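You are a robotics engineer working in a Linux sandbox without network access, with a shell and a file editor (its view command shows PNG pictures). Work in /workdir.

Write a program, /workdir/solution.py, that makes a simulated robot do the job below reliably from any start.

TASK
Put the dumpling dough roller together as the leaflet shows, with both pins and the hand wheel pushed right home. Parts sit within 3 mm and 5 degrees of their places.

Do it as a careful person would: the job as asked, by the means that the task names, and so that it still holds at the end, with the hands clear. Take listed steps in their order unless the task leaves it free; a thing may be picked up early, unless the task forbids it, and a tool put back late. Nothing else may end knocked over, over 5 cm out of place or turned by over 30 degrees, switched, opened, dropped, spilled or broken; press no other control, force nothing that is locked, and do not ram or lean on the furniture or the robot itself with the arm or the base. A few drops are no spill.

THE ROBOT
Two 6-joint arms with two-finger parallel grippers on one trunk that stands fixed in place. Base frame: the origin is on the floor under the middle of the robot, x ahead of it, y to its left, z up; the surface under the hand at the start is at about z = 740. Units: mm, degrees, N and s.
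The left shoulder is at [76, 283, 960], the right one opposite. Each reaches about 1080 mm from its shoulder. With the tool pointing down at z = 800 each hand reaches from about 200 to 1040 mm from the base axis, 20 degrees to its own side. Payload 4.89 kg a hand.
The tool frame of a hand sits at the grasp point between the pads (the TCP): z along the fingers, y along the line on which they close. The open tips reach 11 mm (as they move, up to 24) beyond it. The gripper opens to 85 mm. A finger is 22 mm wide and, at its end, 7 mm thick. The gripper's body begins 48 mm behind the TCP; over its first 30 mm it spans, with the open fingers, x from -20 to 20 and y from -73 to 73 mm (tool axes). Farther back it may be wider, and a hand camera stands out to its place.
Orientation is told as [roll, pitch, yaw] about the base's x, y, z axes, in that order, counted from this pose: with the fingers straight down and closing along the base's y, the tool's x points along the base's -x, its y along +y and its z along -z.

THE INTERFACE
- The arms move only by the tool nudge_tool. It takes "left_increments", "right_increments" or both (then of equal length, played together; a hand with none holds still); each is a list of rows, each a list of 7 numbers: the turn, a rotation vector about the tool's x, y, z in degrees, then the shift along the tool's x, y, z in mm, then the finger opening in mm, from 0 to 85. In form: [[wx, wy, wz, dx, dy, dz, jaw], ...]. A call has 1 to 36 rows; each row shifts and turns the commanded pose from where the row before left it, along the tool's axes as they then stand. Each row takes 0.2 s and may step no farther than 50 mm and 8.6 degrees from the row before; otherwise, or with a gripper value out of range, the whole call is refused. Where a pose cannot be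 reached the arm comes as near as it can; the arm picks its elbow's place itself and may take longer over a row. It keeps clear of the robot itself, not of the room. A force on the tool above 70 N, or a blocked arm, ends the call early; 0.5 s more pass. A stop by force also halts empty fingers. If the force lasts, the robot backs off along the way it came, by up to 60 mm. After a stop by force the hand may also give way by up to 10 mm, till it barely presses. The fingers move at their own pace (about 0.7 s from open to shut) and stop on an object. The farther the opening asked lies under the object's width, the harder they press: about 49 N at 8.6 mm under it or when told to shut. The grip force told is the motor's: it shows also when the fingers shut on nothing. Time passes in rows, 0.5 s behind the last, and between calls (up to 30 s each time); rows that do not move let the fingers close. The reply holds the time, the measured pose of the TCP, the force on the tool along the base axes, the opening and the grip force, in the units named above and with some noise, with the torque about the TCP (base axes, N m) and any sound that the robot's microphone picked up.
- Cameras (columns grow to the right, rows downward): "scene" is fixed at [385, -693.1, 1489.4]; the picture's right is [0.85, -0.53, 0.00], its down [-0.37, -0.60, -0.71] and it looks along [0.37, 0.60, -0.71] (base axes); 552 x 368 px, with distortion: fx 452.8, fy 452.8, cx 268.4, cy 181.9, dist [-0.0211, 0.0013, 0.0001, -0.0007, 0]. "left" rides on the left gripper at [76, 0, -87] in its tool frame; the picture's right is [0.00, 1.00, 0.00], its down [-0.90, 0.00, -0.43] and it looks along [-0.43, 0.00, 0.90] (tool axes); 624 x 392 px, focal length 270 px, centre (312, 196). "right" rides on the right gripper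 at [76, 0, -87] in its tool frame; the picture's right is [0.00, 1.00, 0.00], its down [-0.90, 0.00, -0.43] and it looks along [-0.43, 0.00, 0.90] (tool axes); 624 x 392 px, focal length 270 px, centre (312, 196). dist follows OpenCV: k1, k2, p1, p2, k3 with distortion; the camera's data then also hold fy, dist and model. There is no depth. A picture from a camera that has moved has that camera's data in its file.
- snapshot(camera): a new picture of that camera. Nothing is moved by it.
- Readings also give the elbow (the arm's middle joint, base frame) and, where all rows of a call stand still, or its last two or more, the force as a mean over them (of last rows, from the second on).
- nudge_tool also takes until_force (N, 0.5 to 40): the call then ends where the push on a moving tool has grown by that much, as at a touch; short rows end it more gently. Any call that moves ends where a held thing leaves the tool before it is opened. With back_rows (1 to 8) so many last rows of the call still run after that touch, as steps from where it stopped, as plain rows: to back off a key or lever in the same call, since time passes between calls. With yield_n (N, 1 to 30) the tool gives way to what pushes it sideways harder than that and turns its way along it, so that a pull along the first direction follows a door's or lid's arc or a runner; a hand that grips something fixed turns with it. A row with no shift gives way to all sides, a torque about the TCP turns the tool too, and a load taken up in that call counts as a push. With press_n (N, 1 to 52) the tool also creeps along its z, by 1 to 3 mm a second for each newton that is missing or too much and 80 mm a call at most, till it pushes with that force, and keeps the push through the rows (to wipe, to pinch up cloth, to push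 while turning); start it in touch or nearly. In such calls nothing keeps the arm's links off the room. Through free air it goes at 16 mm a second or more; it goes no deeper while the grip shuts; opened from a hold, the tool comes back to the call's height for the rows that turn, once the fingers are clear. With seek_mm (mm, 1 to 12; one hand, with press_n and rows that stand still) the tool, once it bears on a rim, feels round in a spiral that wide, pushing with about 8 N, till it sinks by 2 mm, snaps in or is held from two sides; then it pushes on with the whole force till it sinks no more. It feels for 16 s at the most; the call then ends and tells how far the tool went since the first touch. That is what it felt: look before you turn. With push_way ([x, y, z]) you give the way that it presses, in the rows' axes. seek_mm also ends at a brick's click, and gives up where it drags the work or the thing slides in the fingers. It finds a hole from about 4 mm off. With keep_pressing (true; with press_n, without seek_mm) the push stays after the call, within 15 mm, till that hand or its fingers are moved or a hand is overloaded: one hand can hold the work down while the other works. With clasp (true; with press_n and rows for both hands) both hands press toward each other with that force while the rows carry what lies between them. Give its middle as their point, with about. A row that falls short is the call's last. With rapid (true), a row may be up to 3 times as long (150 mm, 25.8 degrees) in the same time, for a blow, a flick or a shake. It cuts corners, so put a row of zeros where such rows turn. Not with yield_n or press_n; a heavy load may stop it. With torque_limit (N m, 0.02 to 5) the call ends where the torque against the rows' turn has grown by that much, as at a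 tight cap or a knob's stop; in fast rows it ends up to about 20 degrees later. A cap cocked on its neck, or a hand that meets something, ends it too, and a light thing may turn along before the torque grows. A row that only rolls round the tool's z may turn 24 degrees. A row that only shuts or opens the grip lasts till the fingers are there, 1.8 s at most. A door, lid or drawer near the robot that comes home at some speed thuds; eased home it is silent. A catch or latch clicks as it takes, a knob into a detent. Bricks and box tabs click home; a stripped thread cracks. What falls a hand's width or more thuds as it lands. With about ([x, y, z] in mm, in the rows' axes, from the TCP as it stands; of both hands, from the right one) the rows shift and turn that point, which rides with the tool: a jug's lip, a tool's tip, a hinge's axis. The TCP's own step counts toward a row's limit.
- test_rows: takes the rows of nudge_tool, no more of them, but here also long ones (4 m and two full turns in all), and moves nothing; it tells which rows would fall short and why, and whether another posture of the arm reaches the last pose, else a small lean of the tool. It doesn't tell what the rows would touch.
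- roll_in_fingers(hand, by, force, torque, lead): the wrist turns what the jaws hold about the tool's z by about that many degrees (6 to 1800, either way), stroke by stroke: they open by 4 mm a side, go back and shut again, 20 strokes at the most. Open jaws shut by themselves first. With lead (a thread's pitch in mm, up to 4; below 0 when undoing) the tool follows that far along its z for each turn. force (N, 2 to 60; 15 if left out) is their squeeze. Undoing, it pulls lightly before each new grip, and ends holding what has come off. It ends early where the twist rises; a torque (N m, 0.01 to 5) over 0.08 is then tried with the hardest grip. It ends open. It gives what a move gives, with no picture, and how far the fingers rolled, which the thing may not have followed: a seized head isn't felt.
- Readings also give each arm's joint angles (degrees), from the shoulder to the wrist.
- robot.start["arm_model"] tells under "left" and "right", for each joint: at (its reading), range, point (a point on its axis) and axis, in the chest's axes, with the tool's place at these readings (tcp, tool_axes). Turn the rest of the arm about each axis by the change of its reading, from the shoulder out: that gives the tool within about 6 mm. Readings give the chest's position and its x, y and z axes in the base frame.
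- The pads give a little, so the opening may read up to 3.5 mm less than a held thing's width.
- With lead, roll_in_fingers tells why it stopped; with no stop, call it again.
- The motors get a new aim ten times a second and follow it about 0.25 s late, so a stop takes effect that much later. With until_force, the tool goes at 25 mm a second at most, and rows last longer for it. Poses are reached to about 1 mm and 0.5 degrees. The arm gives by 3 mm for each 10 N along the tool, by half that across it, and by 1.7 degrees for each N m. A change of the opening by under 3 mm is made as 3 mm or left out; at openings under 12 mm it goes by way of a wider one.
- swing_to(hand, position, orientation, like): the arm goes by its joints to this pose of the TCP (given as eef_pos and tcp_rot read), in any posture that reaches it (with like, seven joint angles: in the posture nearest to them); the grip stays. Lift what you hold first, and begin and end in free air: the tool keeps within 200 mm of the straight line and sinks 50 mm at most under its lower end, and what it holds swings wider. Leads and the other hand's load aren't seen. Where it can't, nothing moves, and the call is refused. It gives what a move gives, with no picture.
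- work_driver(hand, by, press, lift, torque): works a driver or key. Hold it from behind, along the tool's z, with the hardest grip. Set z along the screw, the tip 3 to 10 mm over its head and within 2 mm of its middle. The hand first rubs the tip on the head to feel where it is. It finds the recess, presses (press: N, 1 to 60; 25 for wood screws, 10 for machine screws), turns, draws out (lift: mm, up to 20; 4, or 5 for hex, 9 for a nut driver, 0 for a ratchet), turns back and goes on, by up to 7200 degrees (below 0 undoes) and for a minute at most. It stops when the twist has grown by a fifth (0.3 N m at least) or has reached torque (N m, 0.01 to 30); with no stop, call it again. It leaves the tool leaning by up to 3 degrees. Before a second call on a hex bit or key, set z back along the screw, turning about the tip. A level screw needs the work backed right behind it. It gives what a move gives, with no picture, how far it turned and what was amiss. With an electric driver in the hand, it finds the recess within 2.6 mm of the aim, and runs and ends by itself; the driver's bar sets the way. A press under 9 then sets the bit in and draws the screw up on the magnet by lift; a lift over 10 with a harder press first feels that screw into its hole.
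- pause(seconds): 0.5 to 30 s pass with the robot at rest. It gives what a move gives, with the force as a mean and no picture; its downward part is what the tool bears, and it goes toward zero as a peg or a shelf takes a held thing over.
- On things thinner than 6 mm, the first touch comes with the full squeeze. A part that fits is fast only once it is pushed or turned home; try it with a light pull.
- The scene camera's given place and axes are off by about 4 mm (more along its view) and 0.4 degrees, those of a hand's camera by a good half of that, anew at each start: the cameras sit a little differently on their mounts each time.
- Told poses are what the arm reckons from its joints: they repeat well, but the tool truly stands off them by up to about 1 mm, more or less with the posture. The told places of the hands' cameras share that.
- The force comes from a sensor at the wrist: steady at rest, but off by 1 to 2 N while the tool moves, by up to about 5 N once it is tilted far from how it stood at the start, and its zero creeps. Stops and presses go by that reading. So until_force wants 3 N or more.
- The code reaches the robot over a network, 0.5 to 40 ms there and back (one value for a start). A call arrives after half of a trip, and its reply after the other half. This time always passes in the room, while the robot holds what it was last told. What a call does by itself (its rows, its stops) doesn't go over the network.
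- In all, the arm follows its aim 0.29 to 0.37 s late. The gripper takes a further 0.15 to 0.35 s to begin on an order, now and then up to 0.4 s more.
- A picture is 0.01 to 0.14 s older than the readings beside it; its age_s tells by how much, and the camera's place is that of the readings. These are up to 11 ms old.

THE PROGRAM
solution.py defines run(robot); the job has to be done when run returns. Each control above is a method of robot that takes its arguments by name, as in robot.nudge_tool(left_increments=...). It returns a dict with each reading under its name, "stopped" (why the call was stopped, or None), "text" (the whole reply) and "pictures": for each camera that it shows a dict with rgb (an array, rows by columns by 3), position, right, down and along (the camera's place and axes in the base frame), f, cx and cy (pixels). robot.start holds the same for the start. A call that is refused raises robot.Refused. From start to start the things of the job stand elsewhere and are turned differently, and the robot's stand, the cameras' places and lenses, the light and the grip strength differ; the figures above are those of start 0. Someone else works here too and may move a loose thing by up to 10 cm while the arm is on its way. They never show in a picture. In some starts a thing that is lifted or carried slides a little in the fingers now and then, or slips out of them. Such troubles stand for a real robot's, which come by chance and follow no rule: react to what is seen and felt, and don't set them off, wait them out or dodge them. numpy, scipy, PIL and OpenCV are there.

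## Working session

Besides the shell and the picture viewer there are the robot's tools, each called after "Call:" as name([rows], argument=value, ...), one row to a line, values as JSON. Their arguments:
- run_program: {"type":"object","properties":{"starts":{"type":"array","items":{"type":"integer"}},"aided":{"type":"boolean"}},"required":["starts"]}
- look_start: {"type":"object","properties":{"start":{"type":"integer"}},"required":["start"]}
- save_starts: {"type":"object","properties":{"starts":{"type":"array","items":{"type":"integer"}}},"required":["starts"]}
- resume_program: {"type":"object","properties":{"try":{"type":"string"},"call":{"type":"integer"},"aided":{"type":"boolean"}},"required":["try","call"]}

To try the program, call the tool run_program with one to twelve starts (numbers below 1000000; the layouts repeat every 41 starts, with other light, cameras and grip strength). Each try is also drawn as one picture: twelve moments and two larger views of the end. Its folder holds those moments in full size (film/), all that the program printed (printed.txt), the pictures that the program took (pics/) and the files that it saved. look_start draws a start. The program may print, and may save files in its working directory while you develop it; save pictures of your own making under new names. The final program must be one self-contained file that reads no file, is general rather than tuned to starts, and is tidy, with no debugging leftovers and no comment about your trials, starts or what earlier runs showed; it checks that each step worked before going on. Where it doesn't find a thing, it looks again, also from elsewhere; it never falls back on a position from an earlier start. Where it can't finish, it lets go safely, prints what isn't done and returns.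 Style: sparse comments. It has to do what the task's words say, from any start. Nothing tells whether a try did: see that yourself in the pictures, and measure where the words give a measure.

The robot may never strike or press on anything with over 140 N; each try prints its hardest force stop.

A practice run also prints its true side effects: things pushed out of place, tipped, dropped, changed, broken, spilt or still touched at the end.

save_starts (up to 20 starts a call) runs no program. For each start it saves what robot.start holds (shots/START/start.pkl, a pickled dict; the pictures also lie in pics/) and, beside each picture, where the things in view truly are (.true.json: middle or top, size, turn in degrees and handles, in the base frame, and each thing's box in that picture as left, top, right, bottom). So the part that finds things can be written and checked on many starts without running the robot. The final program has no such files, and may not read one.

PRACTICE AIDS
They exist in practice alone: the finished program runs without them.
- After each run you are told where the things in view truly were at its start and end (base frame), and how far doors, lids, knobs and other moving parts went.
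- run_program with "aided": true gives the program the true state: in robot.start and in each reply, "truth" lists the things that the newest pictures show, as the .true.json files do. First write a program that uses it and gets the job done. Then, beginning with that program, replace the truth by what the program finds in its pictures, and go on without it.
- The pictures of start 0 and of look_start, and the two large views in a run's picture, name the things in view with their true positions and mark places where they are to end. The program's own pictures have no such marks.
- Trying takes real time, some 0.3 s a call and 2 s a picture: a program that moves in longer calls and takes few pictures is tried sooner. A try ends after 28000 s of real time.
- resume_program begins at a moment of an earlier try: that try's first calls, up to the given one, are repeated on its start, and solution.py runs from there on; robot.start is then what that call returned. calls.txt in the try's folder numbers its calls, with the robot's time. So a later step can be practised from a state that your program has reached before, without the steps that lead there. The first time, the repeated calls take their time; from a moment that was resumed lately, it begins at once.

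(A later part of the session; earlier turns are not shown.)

```bash
cd /workdir && cat src/e_see.py
```

```text
# ---------------------------------------------------------------- pictures

def ramp(v, low, high):
    return np.clip((v - low) / (high - low), 0, 1)


def tones(rgb):
    """Per pixel: green against red, green against blue, and brightness, all as logarithms."""
    light = np.log(cv2.GaussianBlur(rgb.astype(np.float32), (0, 0), 0.8) + 6)
    return np.dstack([light[..., 1] - light[..., 0], light[..., 1] - light[..., 2], light.mean(2)])


def table_tone(rgb):
    t = tones(rgb)[:230].reshape(-1, 3)
    green = t[:, 0] + t[:, 1]
    mint = (green > 0.16) & (green < 0.48) & (t[:, 0] > -0.02) & (t[:, 2] > 4.3)
    return np.median(t[mint], 0) if mint.sum() > 500 else np.array([0.15, 0.12, 5.1], np.float32)


def colour_maps(rgb, reference):
    """How well each pixel fits each material, judged against the table's colour."""
    a, b, light = np.moveaxis(tones(rgb) - reference, 2, 0)
    mint = ramp(np.hypot((a + b) / 2.1, a - b), 0.075, 0.04)
    if (mint > 0.9).sum() > 5000:
        light = light - np.median(light[mint > 0.9])
    plain = ramp(a, -0.32, -0.26) * ramp(a, -0.05, -0.09) * ramp(b, 0.24, 0.16)
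    brass = ramp(b, 0.2, 0.4) * ramp(a, 0.05, -0.05)
    maps = {"table": mint * ramp(light, -1.5, -1.1),
            "board": ramp(np.hypot(a + 0.125, b + 0.135), 0.085, 0.05) * ramp(light, -0.25, -0.4) * ramp(light, -1.3, -0.9),
            "brass": brass * ramp(b + 1.6 * a, -0.3, -0.1), "wood": ramp(b, 0.1, 0.2) * ramp(b + 1.6 * a, -0.1, -0.3) * ramp(a, -0.9, -0.8),
            "red": ramp(a + b, -0.4, -0.65) * ramp(b, 0.45, 0.3), "green": ramp(np.minimum(a, b), 0.06, 0.16),
            "pale": plain * np.maximum(ramp(light, -0.5, -0.25), ramp(b, -0.08, -0.04) * ramp(light, -1.2, -0.9)),
            "dark": ramp(b, 0.2, 0.1) * ramp(a, -0.35, -0.25) * ramp(a, 0.1, 0.0) * ramp(light, -0.7, -1.0)}
    maps["ground"] = np.maximum(maps["table"], maps["board"])
    maps["thin"] = cv2.dilate(maps["pale"], np.ones((3, 3)))
    return {name: (255 * m).astype(np.uint8) for name, m in maps.items()}


def sample(image, uv):
    uv = uv.astype(np.float32)
    flat = uv.reshape(len(uv), -1, 2)
    out = cv2.remap(image, flat[..., 0], flat[..., 1], cv2.INTER_LINEAR)
    return out.reshape(uv.shape[:-1] + image.shape[2:]).astype(np.float32)


class Picture:
    def __init__(self, data, arm):
        self.arm, self.f, self.centre = arm, data["f"], np.array([data["cx"], data["cy"]]) - 0.5
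        axes = Rotation.from_matrix(np.array([data["right"], data["down"], data["along"]]).T).as_matrix()
        self.told = pose(data["position"], axes)
        self.tool = self.told @ inv(CAMERA)
        self.error = np.eye(4)
        self.maps = colour_maps(data["rgb"], arm.tone)
        soft = np.sqrt(data["rgb"].astype(np.float32) + 4) / 2
        self.slopes = cv2.Scharr(soft, -1, 1, 0), cv2.Scharr(soft, -1, 0, 1)
        self.clear = 255 - self.cover([(hand_shape(arm.width), self.tool)], 5 if arm.calibrated else 12)
        self.clear[:4], self.clear[-4:], self.clear[:, :4], self.clear[:, -4:] = 0, 0, 0, 0

    @property
    def T(self):
        return self.told @ self.arm.mount @ self.error

    def project(self, pts):
        c = apply(inv(self.T), pts)
        return np.where(c[..., 2:] > 15, c[..., :2] / np.maximum(c[..., 2:], 15) * self.f + self.centre, -1e4)

    def cover(self, bodies, grow):
        mask = np.zeros(self.maps["table"].shape, np.uint8)
        for shape, T in bodies:
            for solid in shape.solids:
                c = apply(inv(self.T) @ T, solid)
                front, back = c[c[:, 2] > 20][:, None], c[c[:, 2] <= 20][None]
                if front.size:
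                    cut = front + (back - front) * (front[..., 2:] - 20) / (front[..., 2:] - back[..., 2:])
                    c = np.vstack([front[:, 0], cut.reshape(-1, 3)])
                    cv2.fillConvexPoly(mask, cv2.convexHull((c[:, :2] / c[:, 2:] * self.f + self.centre).astype(np.int32)), 255)
        return cv2.dilate(mask, cv2.getStructuringElement(cv2.MORPH_ELLIPSE, (2 * grow + 1,) * 2))

    def shows(self, pts, others):
        """Which points lie in the picture, hidden neither by the hand nor by the other things."""
        if not len(pts):
            return np.zeros(0, bool)
        seen = sample(self.clear, self.project(pts)) > 250
        eye = self.T[:3, 3]
        rays = unit(pts - eye)
        for thing in others:
            to = thing.middle - eye
            near = seen & (to @ to - np.maximum(rays @ to, 0) ** 2 < thing.shape.radius ** 2)
            if near.any():
                back = inv(thing.T)
                seen[near] = ~thing.shape.hides(apply(back, eye), apply(back, pts[near]))
        return seen

    def edges(self, thing, others, most=400):
        """The thing's edge points in view: place, pixel, outward normal, and whether its colour ends there."""
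        shape, eye = thing.shape, self.T[:3, 3]
        span = np.linalg.norm(thing.middle - eye)
        own_eye = apply(inv(thing.T), eye)
        if np.abs(self.project(thing.middle) - self.centre).max() > 330 + 600 * shape.radius / span and span > 2 * shape.radius:
            return None
        rim = shape.rim(own_eye)
        index = np.flatnonzero(rim | shape.sharp)
        count = int(most * 220 / span * np.sqrt(shape.radius / 25))
        index = index[np.linspace(0, len(index) - 1, min(len(index), count)).astype(int)]
        index = index[self.shows(apply(thing.T, shape.points[index]), others)]
        index = index[~shape.hides(own_eye, shape.points[index])]
        if len(index) < 6:
            return None
        rot, pts = thing.T[:3, :3], apply(thing.T, shape.points[index])
        uv = self.project(pts)
        normal = unit(self.project(pts + 0.1 * shape.tangents[index] @ rot.T) - uv)[:, ::-1] * (-1, 1)
        out = self.project(pts + 0.1 * (shape.side1[index] + shape.side2[index]) @ rot.T) - uv
        normal *= np.where((out * normal).sum(1) < 0, -1, 1)[:, None]
        return pts, uv, normal, (rim & shape.coloured)[index]

    def leverage(self, pts, normal, axes):
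        """Pixels that each point moves along its normal per mm and degree of a twist in these axes."""
        c = apply(inv(self.T), pts)
        pull = np.c_[normal, -(normal * c[:, :2]).sum(1) / c[:, 2]] * self.f / c[:, 2:]
        pull = pull @ self.T[:3, :3].T @ axes[:3, :3]
        return np.c_[pull, np.radians(np.cross(apply(inv(axes), pts), pull))]

    def contrast(self, uv, normal, steps):
        """The strength of picture edges at these steps along the normals, and how squarely they cross."""
        at = uv[:, None] + steps[:, None] * normal[:, None]
        gx, gy = (sample(s, at) for s in self.slopes)
        nx, ny = normal[:, 0, None, None], normal[:, 1, None, None]
        across, along = np.linalg.norm(gx * nx + gy * ny, axis=2), np.linalg.norm(gy * nx - gx * ny, axis=2)
        return across, ramp(across / (along + 1e-3), 1.2, 2.5)

    def border(self, uv, normal, steps, colour):
        """Near 1 where the colour ends at these steps along the normals."""
        inner, outer = (sample(self.maps[colour], uv[:, None] + (steps + s)[:, None] * normal[:, None]) for s in (-1.8, 2.2))
        return (inner - outer) / 255

    def offsets(self, uv, normal, reach):
        """Where the nearest edge lies along each normal, and how sure that is."""
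        steps = np.arange(-reach - 0.5, reach + 0.6, 0.5)
        strength, square = self.contrast(uv, normal, steps)
        left, mid, right = strength[:, :-2], strength[:, 1:-1], strength[:, 2:]
        merit = (mid >= left) * (mid > right) * mid * square[:, 1:-1] * np.exp(-1.4 * (steps[1:-1] / reach) ** 2)
        best = np.arange(len(uv)), merit.argmax(1)
        bend = np.minimum(left[best] - 2 * mid[best] + right[best], -1e-6)
        found = steps[1:-1][best[1]] + np.clip(0.25 * (left[best] - right[best]) / bend, -0.5, 0.5)
        return found, ramp(mid[best], 3, 12) * square[:, 1:-1][best] * (merit[best] > 0)


# ---------------------------------------------------------------- fitting models to pictures

COLOURS = {"frame": "pale", "stand": "pale", "leaflet": "pale", "board": "board", "left board": "board", "right board": "board",
           "tray": "pale", "square": "pale", "plain": "pale", "pin": "pale", "low": "brass", "tall": "brass",
           "drilled": "brass", "yellow": "brass", "green": "green", "wheel": "red"}
MARKS = {"frame": (box((-41, 41), (-68, -62, -56, -50, -46), [11.2]), "red"),
         "pin": (box([0], (-50, -45, -40, -35), [0]), "dark"), "wheel": (box((25, 32, 39, 46), [0], [-43]), "wood")}
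FREE, FLAT = (4, 4, 4, 6, 6, 8), (5, 5, 0.05, 0.01, 0.01, 3)


def search(thing, pictures, others, spread, axes=None):
    """Tries many small moves of the thing at once and takes the one that suits edges and colour best."""
    axes = pose(thing.middle) if axes is None else axes
    steps, tables, levers = np.arange(-24.0, 25), [], []
    for picture in pictures:
        seen = picture.edges(thing, others, 250)
        if seen is not None:
            pts, uv, normal, rim = seen
            pitch = np.clip(170 / np.linalg.norm(thing.middle - picture.T[:3, 3]), 0.7, 1.2)
            strength, square = picture.contrast(uv, normal, steps * pitch)
            tables.append(ramp(strength, 3, 16) * square + rim[:, None] * picture.border(uv, normal, steps * pitch, COLOURS[thing.kind]))
            levers.append(picture.leverage(pts, normal, axes) * spread / pitch)
    if not tables:
        return
    table, lever = np.vstack(tables), np.vstack(levers).astype(np.float32)
    table[:, [0, -1]] = 0
    rng, rows = np.random.default_rng(0), np.arange(len(table)) * len(steps)
    moves = np.vstack([np.zeros(6), rng.normal(size=(400, 6))])
    for blur, width in ((2.0, 0.45), (1.5, 0.3), (1.0, 0.2), (0.7, 0.12), (0.5, 0.07), (0.4, 0)):
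        cells = np.clip(moves.astype(np.float32) @ lever.T + 24.5, 0, 48).astype(np.int32) + rows
        merit = ndimage.gaussian_filter1d(table, blur, axis=1).ravel()[cells].mean(1) - 0.002 * (moves ** 2).sum(1)
        moves = moves[np.argsort(-merit)[:12]]
        moves = np.vstack([moves, np.repeat(moves, 20, axis=0) + width * rng.normal(size=(240, 6))])
    thing.T = axes @ twist(moves[0] * spread) @ inv(axes) @ thing.T


def fit(things, pictures, others=(), spread=FREE, reaches=(3, 2.5, 2, 2), axes=None, expected=None, slack=None, calibrate=False):
    """Moves the things until their edges match the pictures.

    `spread` is how far each may be from its `expected` pose (mm, degrees) in its `axes`, and `reaches` are the search
    widths in pixels. `slack` frees each picture's pose by so many mm, `calibrate` the cameras on their mounts too.
    """
    arms = list(dict.fromkeys(p.arm for p in pictures)) if calibrate else []
    loose = pictures if slack is not None else []
    pivots = axes or [pose(t.middle) for t in things]
    starts = [inv(pivot) @ T for pivot, T in zip(pivots, expected or [t.T for t in things])]
    spreads = [*np.broadcast_to(spread, (len(things), 6)), *[(3, 3, 5, 0.3, 0.3, 0.3)] * len(arms),
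               *np.outer(np.broadcast_to(slack or 0, len(loose)), (1, 1, 1, 0.125, 0.125, 0.125))]
    stiff = 1 / np.concatenate(spreads) ** 2
    state = np.array([untwist(inv(pivot) @ t.T @ inv(start)) for pivot, t, start in zip(pivots, things, starts)]
                     + [untwist(a.mount) for a in arms] + [untwist(p.error) for p in loose])
    for reach in reaches:
        H, g = np.diag(stiff), -stiff * state.ravel()
        for (i, thing), (j, picture) in itertools.product(enumerate(things), enumerate(pictures)):
            seen = picture.edges(thing, [t for t in (*things, *others) if t is not thing])
            if seen is None:
                continue
            pts, uv, normal, _ = seen
            off, sure = picture.offsets(uv, normal, reach)
            weight = sure / (1 + (off / max(reach / 3, 0.6)) ** 2) ** 1.5
            blocks = [i] + ([len(things) + arms.index(picture.arm)] if arms else []) + ([len(things) + len(arms) + j] if loose else [])
            J = np.c_[picture.leverage(pts, normal, pivots[i] @ pose(state[i, :3])),
                      np.tile(-picture.leverage(pts, normal, picture.T), len(blocks) - 1)]
            cells = (6 * np.array(blocks)[:, None] + np.arange(6)).ravel()
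            H[np.ix_(cells, cells)] += J.T @ (J * weight[:, None])
            g[cells] += J.T @ (weight * off)
        for row, change in zip(state, np.linalg.solve(H, g).reshape(-1, 6)):
            row[:] = np.r_[row[:3] + change[:3], untwist(twist(change) @ twist(row))[3:]]
        for thing, pivot, start, row in zip(things, pivots, starts, state):
            thing.T = pivot @ twist(row) @ start
        for arm, row in zip(arms, state[len(things):]):
            arm.mount = twist(row)
        for picture, row in zip(loose, state[len(things) + len(arms):]):
            picture.error = twist(row)


def judge(thing, pictures, others=()):
    """How well the pictures bear the thing out, from 0 to about 1."""
    others = [t for t in others if t is not thing]
    colour, sums = COLOURS[thing.kind], np.zeros((4, 2))
    marks, paint = MARKS.get(thing.kind, (np.zeros((0, 3)), None))
    for picture in pictures:
        seen = picture.edges(thing, others)
        if seen is None:
            continue
        _, uv, normal, rim = seen
        strength, square = picture.contrast(uv, normal, np.array([-0.5, 0, 0.5]))
        sums[0] += (ramp(strength, 3, 12) * square).max(1).sum(), len(uv)
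        sums[1] += picture.border(uv, normal, np.zeros(1), colour)[rim].sum(), rim.sum()
        pts = apply(thing.T, thing.shape.inside)
        uv = picture.project(pts[picture.shows(pts, others)])
        if len(uv):
            sums[2] += (sample(picture.maps[colour], uv) - sample(picture.maps["table"], uv)).sum() / 255, len(uv)
        pts = apply(thing.T, marks)
        uv = picture.project(pts[picture.shows(pts + 20 * unit(picture.T[:3, 3] - pts), others + [thing])])
        if len(uv):
            sums[3] += (sample(picture.maps[paint], uv) / 255 - 0.35).sum(), len(uv)
    thing.parts = sums[:, 0] / (sums[:, 1] + (10, 5, 3, 2))  #DEV
    return float(sums[:, 0] / (sums[:, 1] + (10, 5, 3, 2)) @ (0.5, 0.35, 0.2, 0.25))


# ---------------------------------------------------------------- searching

BLOCKS = ("low", "tall", "drilled")
UPRIGHT, FLIPPED, ON_SIDE, ON_END = np.eye(4), turn(X, 180), turn(Y, 90), turn(X, 90)
RESTS = {"low": [UPRIGHT, FLIPPED, ON_SIDE, ON_END], "drilled": [UPRIGHT, FLIPPED, ON_SIDE, ON_END],
         "tall": [UPRIGHT, ON_SIDE, ON_END], "tray": [UPRIGHT, FLIPPED],
         "wheel": [UPRIGHT, turn(Y, -90), turn(Y, 114)], "yellow": [UPRIGHT, ON_END], "green": [UPRIGHT, ON_END]}
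HALF_TURN = [np.eye(4), turn(Z, 180)]
SYMMETRIES = {"low": HALF_TURN, "drilled": HALF_TURN, "tray": HALF_TURN, "yellow": HALF_TURN, "green": HALF_TURN,
              "board": HALF_TURN, "tall": HALF_TURN + [turn(X, 180), turn(Y, 180)]}


def resting(kind, rest, height=TABLE):
    return shift(z=height - apply(rest, SHAPES[kind].corners)[:, 2].min()) @ rest


class Volume:
    """For the cells of a grid over the table: what colours the pictures show there."""
    CELL, LAYER, LAYERS, BORDER = 4.0, 6.0, 22, 70

    def __init__(self, pictures, known=(), top=None, low=(280, -820), high=(1280, 780)):
        self.origin = np.array([*low, TABLE])
        self.size = tuple(int((b - a) / self.CELL) + 1 for a, b in zip(low, high))
        self.pictures, self.fields = pictures, {}
        self.clear = [p.clear & ~p.cover([(t.shape, t.T) for t in known if "board" not in t.kind], 3) for p in pictures]
        self.views = self.gather(lambda p: 255)
        self.top = self.table_top() if top is None else top
        self.on_table = np.zeros(self.size, np.uint8)
        cv2.fillConvexPoly(self.on_table, ((self.top - low) / self.CELL)[:, ::-1].astype(np.int32), 1)
        self.on_table = cv2.erode(self.on_table, np.ones((11, 11)))

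    def table_top(self):
        mint = self.gather(lambda p: p.maps["table"])[0] > 0.5 * self.views[0] + 0.3
        patches = ndimage.label(ndimage.binary_opening(mint, iterations=2))[0]
        cells = np.argwhere(np.isin(patches, np.flatnonzero(np.bincount(patches.ravel())[1:] > 1000) + 1))
        return cells[ConvexHull(cells).vertices] * self.CELL + self.origin[:2]

    def gather(self, image_of):
        total = np.zeros((self.LAYERS, *self.size), np.float32)
        for picture, clear in zip(self.pictures, self.clear):
            image = clear & image_of(picture)
            P = np.c_[np.diag([picture.f, picture.f, 0])[:, :2], [*picture.centre, 1]] @ (inv(picture.T) @ pose(self.origin))[:3]
            rows, columns = np.ogrid[:self.size[0], :self.size[1]]
            for k in range(self.LAYERS):
                H = np.c_[P[:, 1] * self.CELL, P[:, 0] * self.CELL, P[:, 2] * (k + 0.5) * self.LAYER + P[:, 3]]
                ahead = H[2, 0] * columns + H[2, 1] * rows + H[2, 2] > 20
                total[k] += ahead * cv2.warpPerspective(image, H, self.size[::-1], flags=cv2.INTER_LINEAR | cv2.WARP_INVERSE_MAP)
        return total / 255

    def field(self, colour):
        """Near 1 where all pictures show that colour, below 0 where some see through to the ground."""
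        if colour not in self.fields:
            ground = "table" if colour == "board" else "ground"
            value = self.gather(lambda p: p.maps[colour]) - 1.2 * self.gather(lambda p: cv2.subtract(p.maps[ground], p.maps[colour]))
            value /= self.views + 1.2
            self.fields[colour] = np.pad(np.maximum(value, -0.5), ((0, 0), (self.BORDER,) * 2, (self.BORDER,) * 2))
        return self.fields[colour]

    def propose(self, kind, rest, heights, count):
        """The likeliest poses of a thing that rests like this."""
        shape = SHAPES[kind]
        field = self.field("thin" if kind == "pin" else COLOURS[kind])
        T = resting(kind, rest, 0)
        inside, beside = (p[p[:, 2] < self.LAYER * (self.LAYERS - 3)] for p in (apply(T, shape.inside), shape.beside(T)))
        stride = 1 + int(shape.radius // 70)
        likely = cv2.dilate((field.max(0) > 0.22).astype(np.uint8), np.ones((3, 3), np.uint8))
        cells = np.argwhere((likely & np.pad(self.on_table, self.BORDER))[::stride, ::stride]) * stride
        if not len(cells):
            return []
        centres = (cells @ (field.shape[2], 1))[:, None]
        yaws = np.linspace(0, 360, 4 * int(np.clip(shape.radius / 6, 7, 15)), endpoint=False)
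        tries = list(itertools.product(np.arange(220, 321, 4) if kind == "stand" else yaws, heights))

        def probe(field, pts, yaw, height):
            i, j, k = (apply(shift(z=height) @ turn(Z, yaw), pts) / (self.CELL, self.CELL, self.LAYER) - (0, 0, 0.5)).round().astype(int).T
            return field.ravel()[centres + (np.maximum(k, 0) * field.shape[1] + i) * field.shape[2] + j]

        merit = np.array([probe(field, inside, *t).mean(1) - 0.7 * np.maximum(probe(field, beside, *t), 0).mean(1) for t in tries])
        if kind in MARKS:
            marks, paint = MARKS[kind]
            merit += [0.4 * np.maximum(probe(self.field(paint), apply(T, marks), *t), 0).mean(1) for t in tries]
        yaws, found = np.array(tries)[:, 0], []
        period = 180 if any(abs(angle((rest @ S @ inv(rest))[:3, 0], -X) + angle((rest @ S @ inv(rest))[:3, 1], -Y)) < 1
                            for S in SYMMETRIES.get(kind, ())) else 360
        while len(found) < count and merit.max() > max(0.1, 0.4 * found[0][0] if found else 0):
            t, c = np.unravel_index(merit.argmax(), merit.shape)
            at = self.origin + (*(cells[c] - self.BORDER) * self.CELL, tries[t][1])
            found.append((merit[t, c], pose(at) @ turn(Z, yaws[t]) @ T))
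            alike = np.abs((yaws - yaws[t] + period / 2) % period - period / 2) < 50
            merit[np.ix_(alike, np.linalg.norm(cells - cells[c], axis=1) * self.CELL < 0.6 * shape.radius)] = 0
        return found


def gap(a, b):
    """The distance between two things; below 0 by how deep they reach into each other."""
    least = np.linalg.norm(a.middle - b.middle) - a.shape.radius - b.shape.radius
    if least > 0:
        return least + 20
    return min(q.shape.distance(apply(inv(q.T) @ p.T, p.shape.sparse)).min() for p, q in ((a, b), (b, a)))


def clashes(a, b):
    return gap(a, b) < -4 or COLOURS[a.kind] == COLOURS[b.kind] and np.linalg.norm(a.middle - b.middle) < 18


def best_views(thing, pictures, others, count):
    probes = apply(thing.T, thing.shape.inside[:25])
    worth = np.array([p.shows(probes, others).mean() / np.linalg.norm(p.T[:3, 3] - thing.middle) for p in pictures])
    return [pictures[k] for k in np.argsort(-worth)[:count] if worth[k] > 0.2 * worth.max()]


def settle(thing, pictures, others, rounds=2):
    """Fits a thing from a rough pose and scores it; it has to rest on something."""
    others = [t for t in others if t is not thing]
    large = thing.shape.radius > 110
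    views = best_views(thing, pictures, others, 9 if large else 5)
    spread = np.array(FLAT if large else FREE) * np.repeat((1, min(1, (40 / thing.shape.radius) ** 0.5)), 3)
    for _ in range(rounds):
        search(thing, views, others, spread)
    fit([thing], views, others, spread, (2.5, 2, 2))
    room = min([apply(thing.T, thing.shape.corners)[:, 2].min() - TABLE] + [gap(thing, t) for t in others])
    odd = thing.kind in ("low", "drilled", "tray") and thing.T[2, 2] < -0.7 or thing.kind in BLOCKS and abs(thing.T[2, 1]) > 0.7
    thing.score = judge(thing, views, others) - 0.025 * max(abs(room) - 2, 0) - 0.1 * odd
    return thing.score


def look_alikes(thing):
    """Other kinds and poses that the thing's pictures could be mistaken for."""
    kind, T = thing.kind, thing.T
    if kind in ("square", "plain"):
        return [(k, T @ shift(x) @ turn(Z, a) @ turn(X, roll)) for k, roll in (("plain", 0), ("square", 0), ("square", 45))
                for a in (0, 180) for x in (-40, -30, -15, 0, 15, 30, 40)]
    if kind == "pin":
        return [(kind, T @ shift(y=y) @ turn(Z, a)) for y, a in ((-7, 0), (7, 0), (26, 180), (0, 180))]
    if kind == "wheel":
        return [(kind, T @ shift(x=1.5) @ turn(Z, a) @ shift(x=-1.5) @ turn(X, roll)) for a in (0, 180) for roll in range(0, 360, 30)]
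    if kind in BLOCKS:
        bottom = apply(T, thing.shape.corners)[:, 2].min()
        yaw = heading(T[:2, 1] if abs(T[2, 1]) < 0.7 else T[:2, 2]) - 90
        base = shift(*T[:2, 3]) @ turn(Z, yaw)
        flat = [(k, base @ turn(Z, a) @ resting(k, rest, bottom)) for k in BLOCKS for rest in RESTS[k]
                for a in ((0, 90, 180, 270) if rest is ON_SIDE and abs(T[2, 0]) > 0.7 else (0,))]
        return [(kind, T @ turn(X, 180))] + [(kind, pose(thing.middle) @ turn(base[:3, :3] @ axis, a) @ pose(-thing.middle) @ T)
                                             for axis in (X, Y) for a in (-14, 14)] + flat
    nudges = [shift(6), shift(-6), shift(y=6), shift(y=-6), turn(Z, 4), turn(Z, -4)]
    return [(kind, T @ nudge) for nudge in nudges + [turn(Z, 180)] * (kind == "frame")]


def polish(thing, pictures, others, kinds):
    """The best of a thing and its look-alikes of the given kinds."""
    others = [t for t in others if t is not thing]
    views = best_views(thing, pictures, others, 5)
    tries = [Thing(kind, T) for kind, T in look_alikes(thing) if kind in kinds]
    tries = sorted(tries, key=lambda t: -judge(t, views, others))[:8]
    for other in tries:
        settle(other, pictures, others, 1 + (thing.shape.radius > 110))
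    best = max([thing] + tries, key=lambda t: t.score - 0.01 * (t is not thing))
    best.rivals = sorted([(round(t.score, 2), t.kind) for t in [thing] + tries if t is not best and (t.kind != best.kind or min(apart(t.T @ S, best.T)[1] for S in SYMMETRIES.get(t.kind, [np.eye(4)])) > 50)])[::-1][:3]  #DEV
    return best


def find(kinds, volume, known, least=0.42):
    """The things of these kinds that best explain the pictures, as far as they are found."""
    tries = []
    for kind in dict.fromkeys(kinds):
        heights = (0,) if SHAPES[kind].radius > 110 else (0, 7, 15) if kind in ("square", "plain", "pin") else (0, 7)
        count = 3 + 2 * len(kinds) if kind == "pin" else 2 + len(kinds)
        tries += [Thing(kind, T) for rest in RESTS.get(kind, [UPRIGHT]) for _, T in volume.propose(kind, rest, heights, count)]
    for thing in tries:
        settle(thing, volume.pictures, known, 1)
    left, found = list(kinds), []
    while left and tries:
        best = max(tries, key=lambda t: t.score)
        tries.remove(best)
        if best.score < least - 0.15:
            break
        best = polish(best, volume.pictures, known + found, left)
        if best.score < least:
            continue
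        found.append(best)
        left.remove(best.kind)
        tries = [t for t in tries if t.kind in left and not clashes(t, best)]
        for thing in tries:
            if thing.score > 0.25 and gap(thing, best) < 25:
                settle(thing, volume.pictures, known + found, 1)
    return found
```

```bash
cd /workdir && cat src/f_plan.py
```

```text
# ---------------------------------------------------------------- seats and grips

POST_TOP, POSTS_WIDTH, HOVER = 146.7, 75.8, 8.0
FURNITURE = ("leaflet", "left board", "right board")


class Seat:
    """Where a part ends in the frame's axes, the way it goes in, how deep, and how far short it may be let go."""

    def __init__(self, name, kind, at, way=-Z, depth=None, shorts=(0,)):
        self.name, self.kind, self.T, self.way, self.shorts = name, kind, pose(at), way, shorts
        self.depth = depth or POST_TOP - at[2] - SHAPES[kind].low[2]
        self.travel, self.part = self.depth + HOVER, None


def seats():
    def pair(name, kind, y, z, *args, **options):
        return [Seat(f"{name} on the {side} side", kind, (x, y, z), *args, **options) for side, x in (("gear", -56.2), ("wheel", 56.2))]

    slides = (0, 4, 8, 12, 16, 20, 25)
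    return [Seat("flour tray", "tray", (0, 0, 20)), *pair("low block", "low", 0, 63.7, shorts=slides),
            Seat("square-ended roller", "square", (0, 0, 71.2)), *pair("tall block", "tall", 0, 93.7, shorts=slides[:3]),
            Seat("plain roller", "plain", (0, 0, 115.2)), *pair("drilled block", "drilled", 0, 130.7, shorts=slides[:4]),
            *pair("pin", "pin", -9.4, 134.8, Y, 83, (0, 6, 12, 20, 28, 36)), Seat("green plate", "green", (0, 30.1, 109), shorts=slides[:3]),
            Seat("yellow plate", "yellow", (0, -30.1, 109), shorts=slides[:3]), Seat("hand wheel", "wheel", (85, 0, 71.2), -X, 25.5, (0, 4, 8, 11, 14))]


def ways_round(kind):
    """The turns of a part that leave it right in its seat, each with a cost."""
    if kind in ("plain", "pin"):
        return [(turn(X if kind == "plain" else Y, a), 0) for a in range(-60, 61, 20)]
    if kind in ("square", "wheel"):
        return [(turn(X, a), 2.0 * (kind == "wheel" and a != 0)) for a in (0, 90, 180, 270)]
    return [(S, 0) for S in SYMMETRIES[kind]]


def upright(thing):
    """Renames the roll of a round part so that its z points up as far as its symmetry allows."""
    if thing.kind in ("plain", "square", "pin"):
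        rolls = [thing.T @ turn(Y if thing.kind == "pin" else X, a) for a in range(0, 360, 90 if thing.kind == "square" else 2)]
        thing.T = max(rolls, key=lambda T: T[2, 2])


def pulls(part):
    """Small turns, in its own axes, that the closing fingers can give a part: a leaning wheel is raised on its rim."""
    up = part.T[2, :3]
    slope = np.degrees(np.arcsin(min(1, abs(up[0]))))
    if part.kind != "wheel" or not 5 < slope < 80:
        return [np.eye(4)]
    foot = (7.4 if up[0] < 0 else -4.5) * X - 59.5 * unit(up * (0, 1, 1))
    hinge = unit(np.cross(X, up)) * np.sign(-up[0])
    return [pose(foot) @ turn(hinge, a) @ pose(-foot) for a in (0, 8, 12, 17) if a < slope + 2]


def lean(axis, degrees, v):
    return turn(axis, degrees)[:3, :3] @ v


@functools.cache
def grips(kind):
    """Tool poses in the part's axes, with the part's width there and a cost."""
    found, half = [], SHAPES[kind].high

    def add(tips, closing, approach, width, cost):
        for y in (closing, -closing):
            found.append((pose(tips - tip_reach(width) * approach, np.c_[np.cross(y, approach), y, approach]), width, cost))

    if kind in BLOCKS:
        for k, degrees in itertools.product(range(3), range(0, 360, 15)):
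            closing, approach = np.eye(3)[k], lean(np.eye(3)[k], degrees, np.eye(3)[k - 1])
            surface = (half / np.maximum(np.abs(approach), 1e-6)).min()
            for depth, cost in ((17, 0.0), (12, 0.15), (9, 0.6)) if k == 0 else ((surface + 4, 0.3), (surface - 2, 0.8)):
                add((depth - surface) * approach, closing, approach, 2 * half[k], cost)
    elif kind in ("square", "plain"):
        for roll, tilt, x, depth in itertools.product(range(-75, 76, 15), (0, -15, 15, -30, 30), (0, -12, 12, -22, 24), (11, 6)):
            approach = lean(X, roll, lean(Y, tilt, -Z))
            add(depth * approach + (x - 3) * X, lean(X, roll, Y), approach, 42, (x / 14) ** 2 + (depth < 8))
    elif kind == "pin":
        spots = (-43, 9, 23.4, 0), (-43, 6, 23.4, 0.2), (-43, 3, 23.4, 1), (-34, 6, 23.4, 1.5), (-14, 4, 8, 4)
        for roll, tilt, (y, depth, width, cost) in itertools.product(range(-40, 41, 20), range(-60, 61, 15), spots):
            approach = lean(Y, roll, lean(X, tilt, -Z))
            add(depth * approach + y * Y, lean(Y, roll, X), approach, width, cost)
    elif kind == "tray":
        for x, tilt, flip in itertools.product((0, -11, 11, -20, 20), (0, -10, 10), (1, -1)):
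            add(np.array([x, 0, -3.0 * flip]), Y, lean(Y, tilt, -Z * flip), 57, abs(x) / 20)
        for roll in (30, 60, 120, 150, 210, 240, 300, 330):
            add(np.zeros(3), Y, lean(Y, roll, -Z), 57, 3)
    elif kind == "wheel":
        for roll in range(0, 360, 15):
            approach = lean(X, roll, -Z)
            for radius, cost in ((36, 0), (43, 0.4)):
                add(1.5 * X - radius * approach, X, approach, 12, cost)
        for roll, tilt in itertools.product(range(0, 180, 30), (0, -25, 25, -50, 50)):
            approach = lean(X, roll, lean(Y, tilt, -X))
            add(np.array([39, 0, -43]) + 13 * approach, lean(X, roll, Y), approach, 17, 2.5)
        for roll in range(0, 180, 30):
            add(-5.7 * X, lean(X, roll, Y), X, 30, 2.5)
    else:
        for x, tilt in itertools.product((0, -18, 18, -30, 30), range(-75, 76, 15)):
            add(np.array([x, 0, 59 - 22 * np.cos(np.radians(tilt))]), Y, lean(Y, tilt, -Z), 4, abs(x) / 40 + abs(tilt) / 100)
    return [np.array(column) for column in zip(*found)]


# ---------------------------------------------------------------- room to move

def nearest(shape, T, thing, limit):
    """The distance between a shape at T and a thing, or `limit` if it is at least that."""
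    if np.linalg.norm(apply(T, shape.middle) - thing.middle) > shape.radius + thing.shape.radius + limit:
        return limit
    across = inv(T) @ thing.T
    for a, b, M in ((shape, thing.shape, across), (thing.shape, shape, inv(across))):
        pts = apply(M, b.skin)
        pts = pts[((pts > a.low - limit) & (pts < a.high + limit)).all(1)]
        if len(pts):
            limit = min(limit, a.distance(pts).min())
    return limit


def has_room(shape, T, things, margin):
    return (apply(T, shape.corners)[:, 2].min() > TABLE + margin
            and all(nearest(shape, T, t, need) >= need for t in things for need in [margin + 3 * (t.kind == "leaflet")]))


def arm_has_room(arm, T, things, margin=12):
    if not np.isfinite(arm.chain.strain(T)) or T[1, 3] * arm.side < -340:
        return False
    centres, radii = arm.chain.balls(arm.chain.joints(T))
    return (centres[:, 2] - radii).min() > TABLE + margin and all(
        (t.shape.distance(apply(inv(t.T), centres)) - radii).min() > margin for t in things if t.shape.radius > 60)


def line_is_free(arm, a, b, opening, things, margin, every=14):
    steps = np.linspace(0, 1, int(apart(a, b)[0] / every) + 2)
    return (all(has_room(hand_shape(opening), between(a, b, t), things, margin) for t in steps)
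            and all(arm_has_room(arm, T, things) for T in (a, b)))


def route(arm, goal, things, load=None):
    """Poses that lead up, across and down to the goal, or None. `load` is a shape and its pose in the hand."""
    bodies = [(hand_shape(opening), np.eye(4)) for opening in {round(arm.width), round(arm.jaw)}] + ([load] if load else [])

    def free(poses, easy_ends):
        for T in poses:
            away = min(np.linalg.norm(T[:3, 3] - end[:3, 3]) for end in easy_ends)
            margin = min(20, away / 6 - 2)
            if away > 8 and not (arm_has_room(arm, T, things) and all(has_room(s, T @ at, things, margin) for s, at in bodies)):
                return False
        return True

    def exits(T):
        rise = max(0, TABLE + 190 - min(apply(T @ at, s.corners)[:, 2].min() for s, at in bodies))
        inward = unit((arm.chain.base - T[:3, 3]) * (1, 1, 0))
        for up, back in ((1, 0), (1, 40), (1, 90), (1, 160), (0.5, 0), (0.5, 60), (0.5, 160), (1.5, 100), (0, 0)):
            for lead in (0, 40) if back else (0,):
                corner = moved(T, min(lead, rise) * Z)
                top = moved(T, up * rise * Z + back * inward)
                way = [between(a, b, t) for a, b in ((T, corner), (corner, top)) for t in np.linspace(0, 1, int(apart(a, b)[0] / 25) + 2)[1:]]
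                if arm.chain.strain(top) < arm.chain.strain(T) + 1.2 and free(way, [T]):
                    yield [corner, top] if lead else [top]
                    break

    ends = arm.aim, goal
    if apart(*ends)[0] < 70 and apart(*ends)[1] < 30 and free([between(*ends, t) for t in (0.25, 0.5, 0.75)], ends):
        return [goal]
    outs, ins = (list(itertools.islice(exits(T), 3)) for T in ends)
    hubs = [[]] + [[shift(x, y * arm.side, 1120) @ DOWN] for x, y in ((560, 250), (500, 50), (520, 480))]
    for hub, out, into in itertools.product(hubs, outs, ins):
        stops = [out[-1], *hub, into[-1]]
        across = [T for a, b in zip(stops, stops[1:]) for T in arm.sweep(a, b)]
        if free(across, ends):
            return out + out[-1:] + across + into[::-1] + [goal]
    return None


def unseen(marks, eye, things):
    """The share of the marks that the things hide from an eye."""
    screens = [t for t in things if np.linalg.norm(t.middle - marks[0]) < t.shape.radius + 300]
    return np.any([t.shape.hides(apply(inv(t.T), eye), apply(inv(t.T), marks)) for t in screens], axis=0).mean()


def lookouts(arm, marks, side, things, rivals):
    """Tool poses, best first, from which the camera sees the marks from about `side`, well clear of `rivals`."""
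    poses, costs = [], []
    for azimuth, height, span in itertools.product(range(0, 360, 15), (15, 30, 45, 60, 75), (190, 240, 300, 380)):
        view = pose(marks.mean(0)) @ turn(Z, azimuth) @ turn(Y, height) @ shift(-span) @ turn(Y, 90)
        hidden = unseen(marks, view[:3, 3], things + rivals[:2])
        for roll in range(0, 360, 45) if hidden < 0.75 else ():
            poses.append(view @ turn(Z, roll) @ inv(CAMERA))
            costs.append(span / 130 - 3 * abs(view[:3, 2] @ side) + angle(poses[-1][:3, 2], -Z) / 80 + 5 * hidden)
    costs = np.array(costs) + arm.chain.strain(np.reshape(poses, (-1, 4, 4)))
    hand = hand_shape(arm.width)
    for k in np.argsort(costs)[:np.isfinite(costs).sum()]:
        if arm_has_room(arm, poses[k], things + rivals, 30) and has_room(hand, poses[k], things, 25) and has_room(hand, poses[k], rivals, 45):
            yield poses[k]


# ---------------------------------------------------------------- choosing arms and grips

BACK_OFF = 45.0


def check_pick(arm, part, T, width, things):
    """The cost and the finger opening for taking (or setting down) a part with the tool at T, or None."""
    if not arm_has_room(arm, moved(T, 30 * Z), things) or not line_is_free(arm, T, T @ shift(z=-30), width + 8, [part], 0.5):
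        return None
    for spare, margin, cost in ((16, 2.5, 0), (10, 1.5, 0.7), (6, 0.7, 2.5)):
        if line_is_free(arm, T, T @ shift(z=-BACK_OFF), min(85, width + spare), things, margin):
            return cost, min(85, width + spare)
    return None


def check_seat(arm, seat, home, way, G, width, things):
    """The cost, how far short of home the part is let go, and the pose to withdraw to; or None."""
    hover = moved(home, -seat.travel * way)
    if not has_room(SHAPES[seat.kind], hover, [t for t in things if not t.built and t.kind != "frame"], 2):
        return None
    for short in seat.shorts:
        part = Thing(seat.kind, moved(home, -short * way))
        T = part.T @ G
        if has_room(hand_shape(width + 5), T, things, 1.2):
            for back in (T @ shift(z=-BACK_OFF), moved(T, 60 * Z)):
                if (line_is_free(arm, T, back, width + 5, things, 1.0) and line_is_free(arm, T, back, width + 5, [part], 0.3)
                        and line_is_free(arm, T, hover @ G, width, things, 1.2)):
                    return short / 8, short, inv(T) @ back
            if not line_is_free(arm, hover @ G, hover @ G, width, things, 1.2):
                break
    return None


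def spare_places(kind, things, top):
    """Poses in which a part can be laid on free table between the arms."""
    rests = [turn(Y, 11), turn(Y, 114)] if kind == "wheel" else [turn(X, -6)] if kind == "pin" else RESTS.get(kind, [UPRIGHT])
    spots = np.array([(x, y, TABLE + 5) for x in range(420, 900, 25) for y in range(-400, 401, 25)], float)
    room = np.min([t.shape.distance(apply(inv(t.T), spots)) for t in things], axis=0)
    room = np.minimum(room, [cv2.pointPolygonTest(top.astype(np.float32), (x, y), True) for x, y, _ in spots]) - SHAPES[kind].radius
    worth = np.where(room > 12, np.minimum(room, 70) - np.hypot(spots[:, 0] - 600, spots[:, 1]) / 6, -np.inf)
    places = []
    while len(places) < 3 and np.isfinite(worth.max()):
        places.append(spots[worth.argmax()])
        worth[np.linalg.norm(spots - places[-1], axis=1) < 130] = -np.inf
    return [shift(*p[:2]) @ turn(Z, yaw) @ resting(kind, rest) for p in places for yaw in range(0, 360, 30) for rest in rests]


class Move:
    """One carry: with this arm and grip, to a seat or (with `short` None) to a place on the table."""

    def __init__(self, arm, G, width, opening, pull, target, short=None, back=None):
        self.arm, self.G, self.width, self.opening, self.pull = arm, G, width, opening, pull
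        self.target, self.short, self.back = target, short, back


def plan(arms, part, seat, home, way, things, top, failed=()):
    """The cheapest chain of carries that takes the part to its seat: its cost and its first move."""
    G, widths, grip_costs = grips(part.kind)
    things, holder = [t for t in things if t is not part], [arm for arm in arms if arm.load is part]
    if holder:
        G, widths, grip_costs = np.r_[G, [inv(holder[0].hold)]], np.r_[widths, holder[0].grip.width], np.r_[grip_costs, 0]
    turns, ends = pulls(part), ways_round(part.kind)
    places = [] if part.kind in ("yellow", "green") else spare_places(part.kind, things, top)
    states = np.array([part.T @ S for S in turns] + [home @ S for S, _ in ends] + places)
    starts, goals, relays = slice(len(turns)), slice(len(turns), len(turns) + len(ends)), slice(len(turns) + len(ends), None)
    tools = states[:, None] @ G
    tilt = np.degrees(np.arccos(np.clip(-tools[..., 2, 2], -1, 1)))
    lowest = np.stack([(tools[:, g, 2, :3] @ hand_shape(w + 6).corners.T).min(1) for g, w in enumerate(widths)], 1) + tools[..., 2, 3]
    base = np.where((lowest > TABLE + 0.7) & (tilt < 100), (tilt / 45) ** 2 + grip_costs / 2, np.inf)
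    base[starts] += np.arange(len(turns))[:, None]
    base[goals] += np.array([c for _, c in ends])[:, None]
    away = tools @ shift(z=-BACK_OFF)
    away[goals] = tools[goals] - pose(seat.travel * way) + np.eye(4)
    costs = np.array([base + np.maximum(arm.chain.strain(tools), arm.chain.strain(away)) for arm in arms])
    for arm, T in failed:
        costs[arms.index(arm), starts] += 3 * (np.abs(tools[starts] - T)[..., :3, :] / (0.3, 0.3, 0.3, 8) < 1).all((2, 3))
    checked = {}
    if holder:
        cell = arms.index(holder[0]), 0, len(G) - 1
        costs[:, starts], costs[1 - cell[0], :, -1] = np.inf, np.inf
        costs[cell], checked[cell] = 0, (0, None)
    while len(checked) < 2500:
        onward, values = [costs[:, goals].min(1)], []
        for _ in range(2 if len(states) > relays.start else 0):
            values.append((costs[:, relays] + onward[-1][:, None]).min((0, 2)) + 5)
            onward.append((costs[:, relays] + values[-1][:, None]).min(1))
        totals = costs[:, starts].min(1) + np.array(onward)
        hops, a, g = np.unravel_index(totals.argmin(), totals.shape)
        if not np.isfinite(totals.min()):
            break
        chain = [(a, costs[a, starts, g].argmin(), g)]
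        for level in range(hops - 1, -1, -1):
            s = relays.start + (costs[a, relays, g] + values[level]).argmin()
            chain.append((a, s, g))
            a, g = np.unravel_index((costs[:, s] + onward[level]).argmin(), (len(arms), len(G)))
            chain.append((a, s, g))
        chain.append((a, goals.start + costs[a, goals, g].argmin(), g))
        fresh = [cell for cell in chain[-1:] + chain[:-1] if cell not in checked]
        if not fresh:
            (a, s, g), end = chain[:2]
            note("  chain", *[f"{arms[a].hand[0]}{tilt[s, g]:.0f}" for a, s, g in chain])  #DEV
            return totals.min(), Move(arms[a], G[g], widths[g], checked[a, s, g][1], turns[s], states[end[1]], *(() if hops else checked[end][1:]))
        a, s, g = cell = fresh[0]
        if s < starts.stop:
            checked[cell] = check_pick(arms[a], part, tools[s, g], widths[g] + 2 * apart(tools[s, g], tools[0, g])[0], things)
        elif s < goals.stop:
            checked[cell] = check_seat(arms[a], seat, states[s], way, G[g], widths[g], things)
        else:
            checked[cell] = check_pick(arms[a], Thing(part.kind, states[s]), tools[s, g], widths[g], things)
        costs[cell] += checked[cell][0] if checked[cell] else np.inf
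    return np.inf, None


def pushes(arms, part, home, way, short, things):
    """Ways to push a part home with the finger tips, best first: the arm, its opening, and its pose with the part home."""
    opening, reach = {"wheel": (16, 10.5), "pin": (0, 54.5)}.get(part.kind, (0, part.shape.high[2]))
    hand, things, tries = hand_shape(opening), [t for t in things if t is not part], []
    for roll, tilt, flip in itertools.product(range(0, 360, 15), (0, 15, 30, 45, 60, 70, 78, 90, 102, 115), (1, -1)):
        closing = lean(way, roll, unit(np.cross(way, X + 0.3 * Y + 0.1 * Z)) if abs(way[2]) > 0.7 else np.cross(way, Z))
        approach = lean(closing, tilt, way)
        x = flip * np.cross(closing, approach)
        tip = home[:3, 3] - reach * way - 11 * np.sign(np.round(x @ way, 3)) * x + 4 * (tilt > 85) * approach
        tries.append(pose(tip - tip_reach(opening) * approach, np.c_[x, flip * closing, approach]))
    tries = np.array(tries)
    costs = np.array([arm.chain.strain(tries) for arm in arms]) + 3 * (1 + tries[:, 2, 2]) + 6 * np.maximum(-tries[:, :3, 2] @ way + 0.1, 0)
    seated = Thing(part.kind, moved(part.T, short * way))
    for a, k in zip(*np.unravel_index(np.argsort(costs, None)[:np.isfinite(costs).sum()], costs.shape)):
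        overlap = nearest(hand, tries[k], seated, 0.0)
        T = moved(tries[k], 1.1 * min(overlap + 0.8, 0) * way)
        start = moved(T, -(short + 7) * way)
        if (overlap > (-9 if part.kind == "pin" else -1) and line_is_free(arms[a], start, moved(T, 3 * way), opening, things, 1.0)
                and line_is_free(arms[a], start, start @ shift(z=-BACK_OFF), opening, things + [part], 2.0)):
            yield arms[a], opening, T


def awkwardness(arms, F, things, top):
    """What it would cost to fit each part but the blocks with the frame standing at F."""
    things, costs = [Thing("frame", F)] + [t for t in things if t.kind not in BLOCKS + ("frame",)], []
    for seat in seats():
        for part in [t for t in things if t.kind == seat.kind][:1]:
            costs.append(min(40, plan(arms, part, seat, F @ seat.T, F[:3, :3] @ seat.way, things, top)[0]))
            things.remove(part)
    return np.array(costs)


def drags(arms, frame, things):
    """Better places for the frame, likeliest first, each with an arm and the tool poses that drag it there."""
    things, places = [t for t in things if t is not frame], []
    for dx, dy, yaw in itertools.product(range(-180, 21, 20), range(-120, 121, 20), range(-105, 106, 15)):
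        T = moved(frame.T, (dx, dy, 0)) @ turn(Z, yaw)
        cost = np.hypot(dx, dy) / 80 + abs(yaw) / 60 + max(0, T[0, 3] - 740) / 25 + abs(T[1, 3]) / 120 + 6 * max(0, T[0, 0] - 0.2)
        places.append((cost, T))
    holds = [shift(x, 0, 124) @ turn(Y, tilt) @ turn(Z, flip) @ DOWN @ shift(z=-tip_reach(POSTS_WIDTH))
             for x in (-56.2, 56.2) for tilt in (0, -15, 15, -30, 30) for flip in (0, 180)]
    gaps, offered = [nearest(frame.shape, frame.T, t, 60) - 2 for t in things], []
    for _, goal in sorted(places, key=lambda place: place[0])[:400]:
        if any(np.all(np.less(apart(goal, T), (45, 25))) for T in offered):
            continue
        way = np.array([between(frame.T, goal, t) for t in np.linspace(0, 1, 9)])
        if not all(nearest(frame.shape, T, t, need) >= need for T, wish in zip(way[::-1], [50] + [20] * 7)
                   for t, now in zip(things, gaps) for need in [min(now, 20 if t.kind in FURNITURE else wish)]):
            continue
        options = [(arm.chain.strain(way @ G).max() + angle(G[:3, 2], -Z) / 30 - ((way[0] @ G - way[0]) * (goal - way[0]))[:2, 3].sum() / 6000,
                    arm, way @ G) for arm in arms for G in holds]
        for cost, arm, tools in sorted(options, key=lambda option: option[0]):
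            if np.isfinite(cost) and check_pick(arm, frame, tools[0], POSTS_WIDTH, things) and all(
                    line_is_free(arm, T, T @ shift(z=-BACK_OFF), 85, things, 12, 45) for T in tools[1:]):
                offered.append(goal)
                yield goal, arm, tools
                break
```

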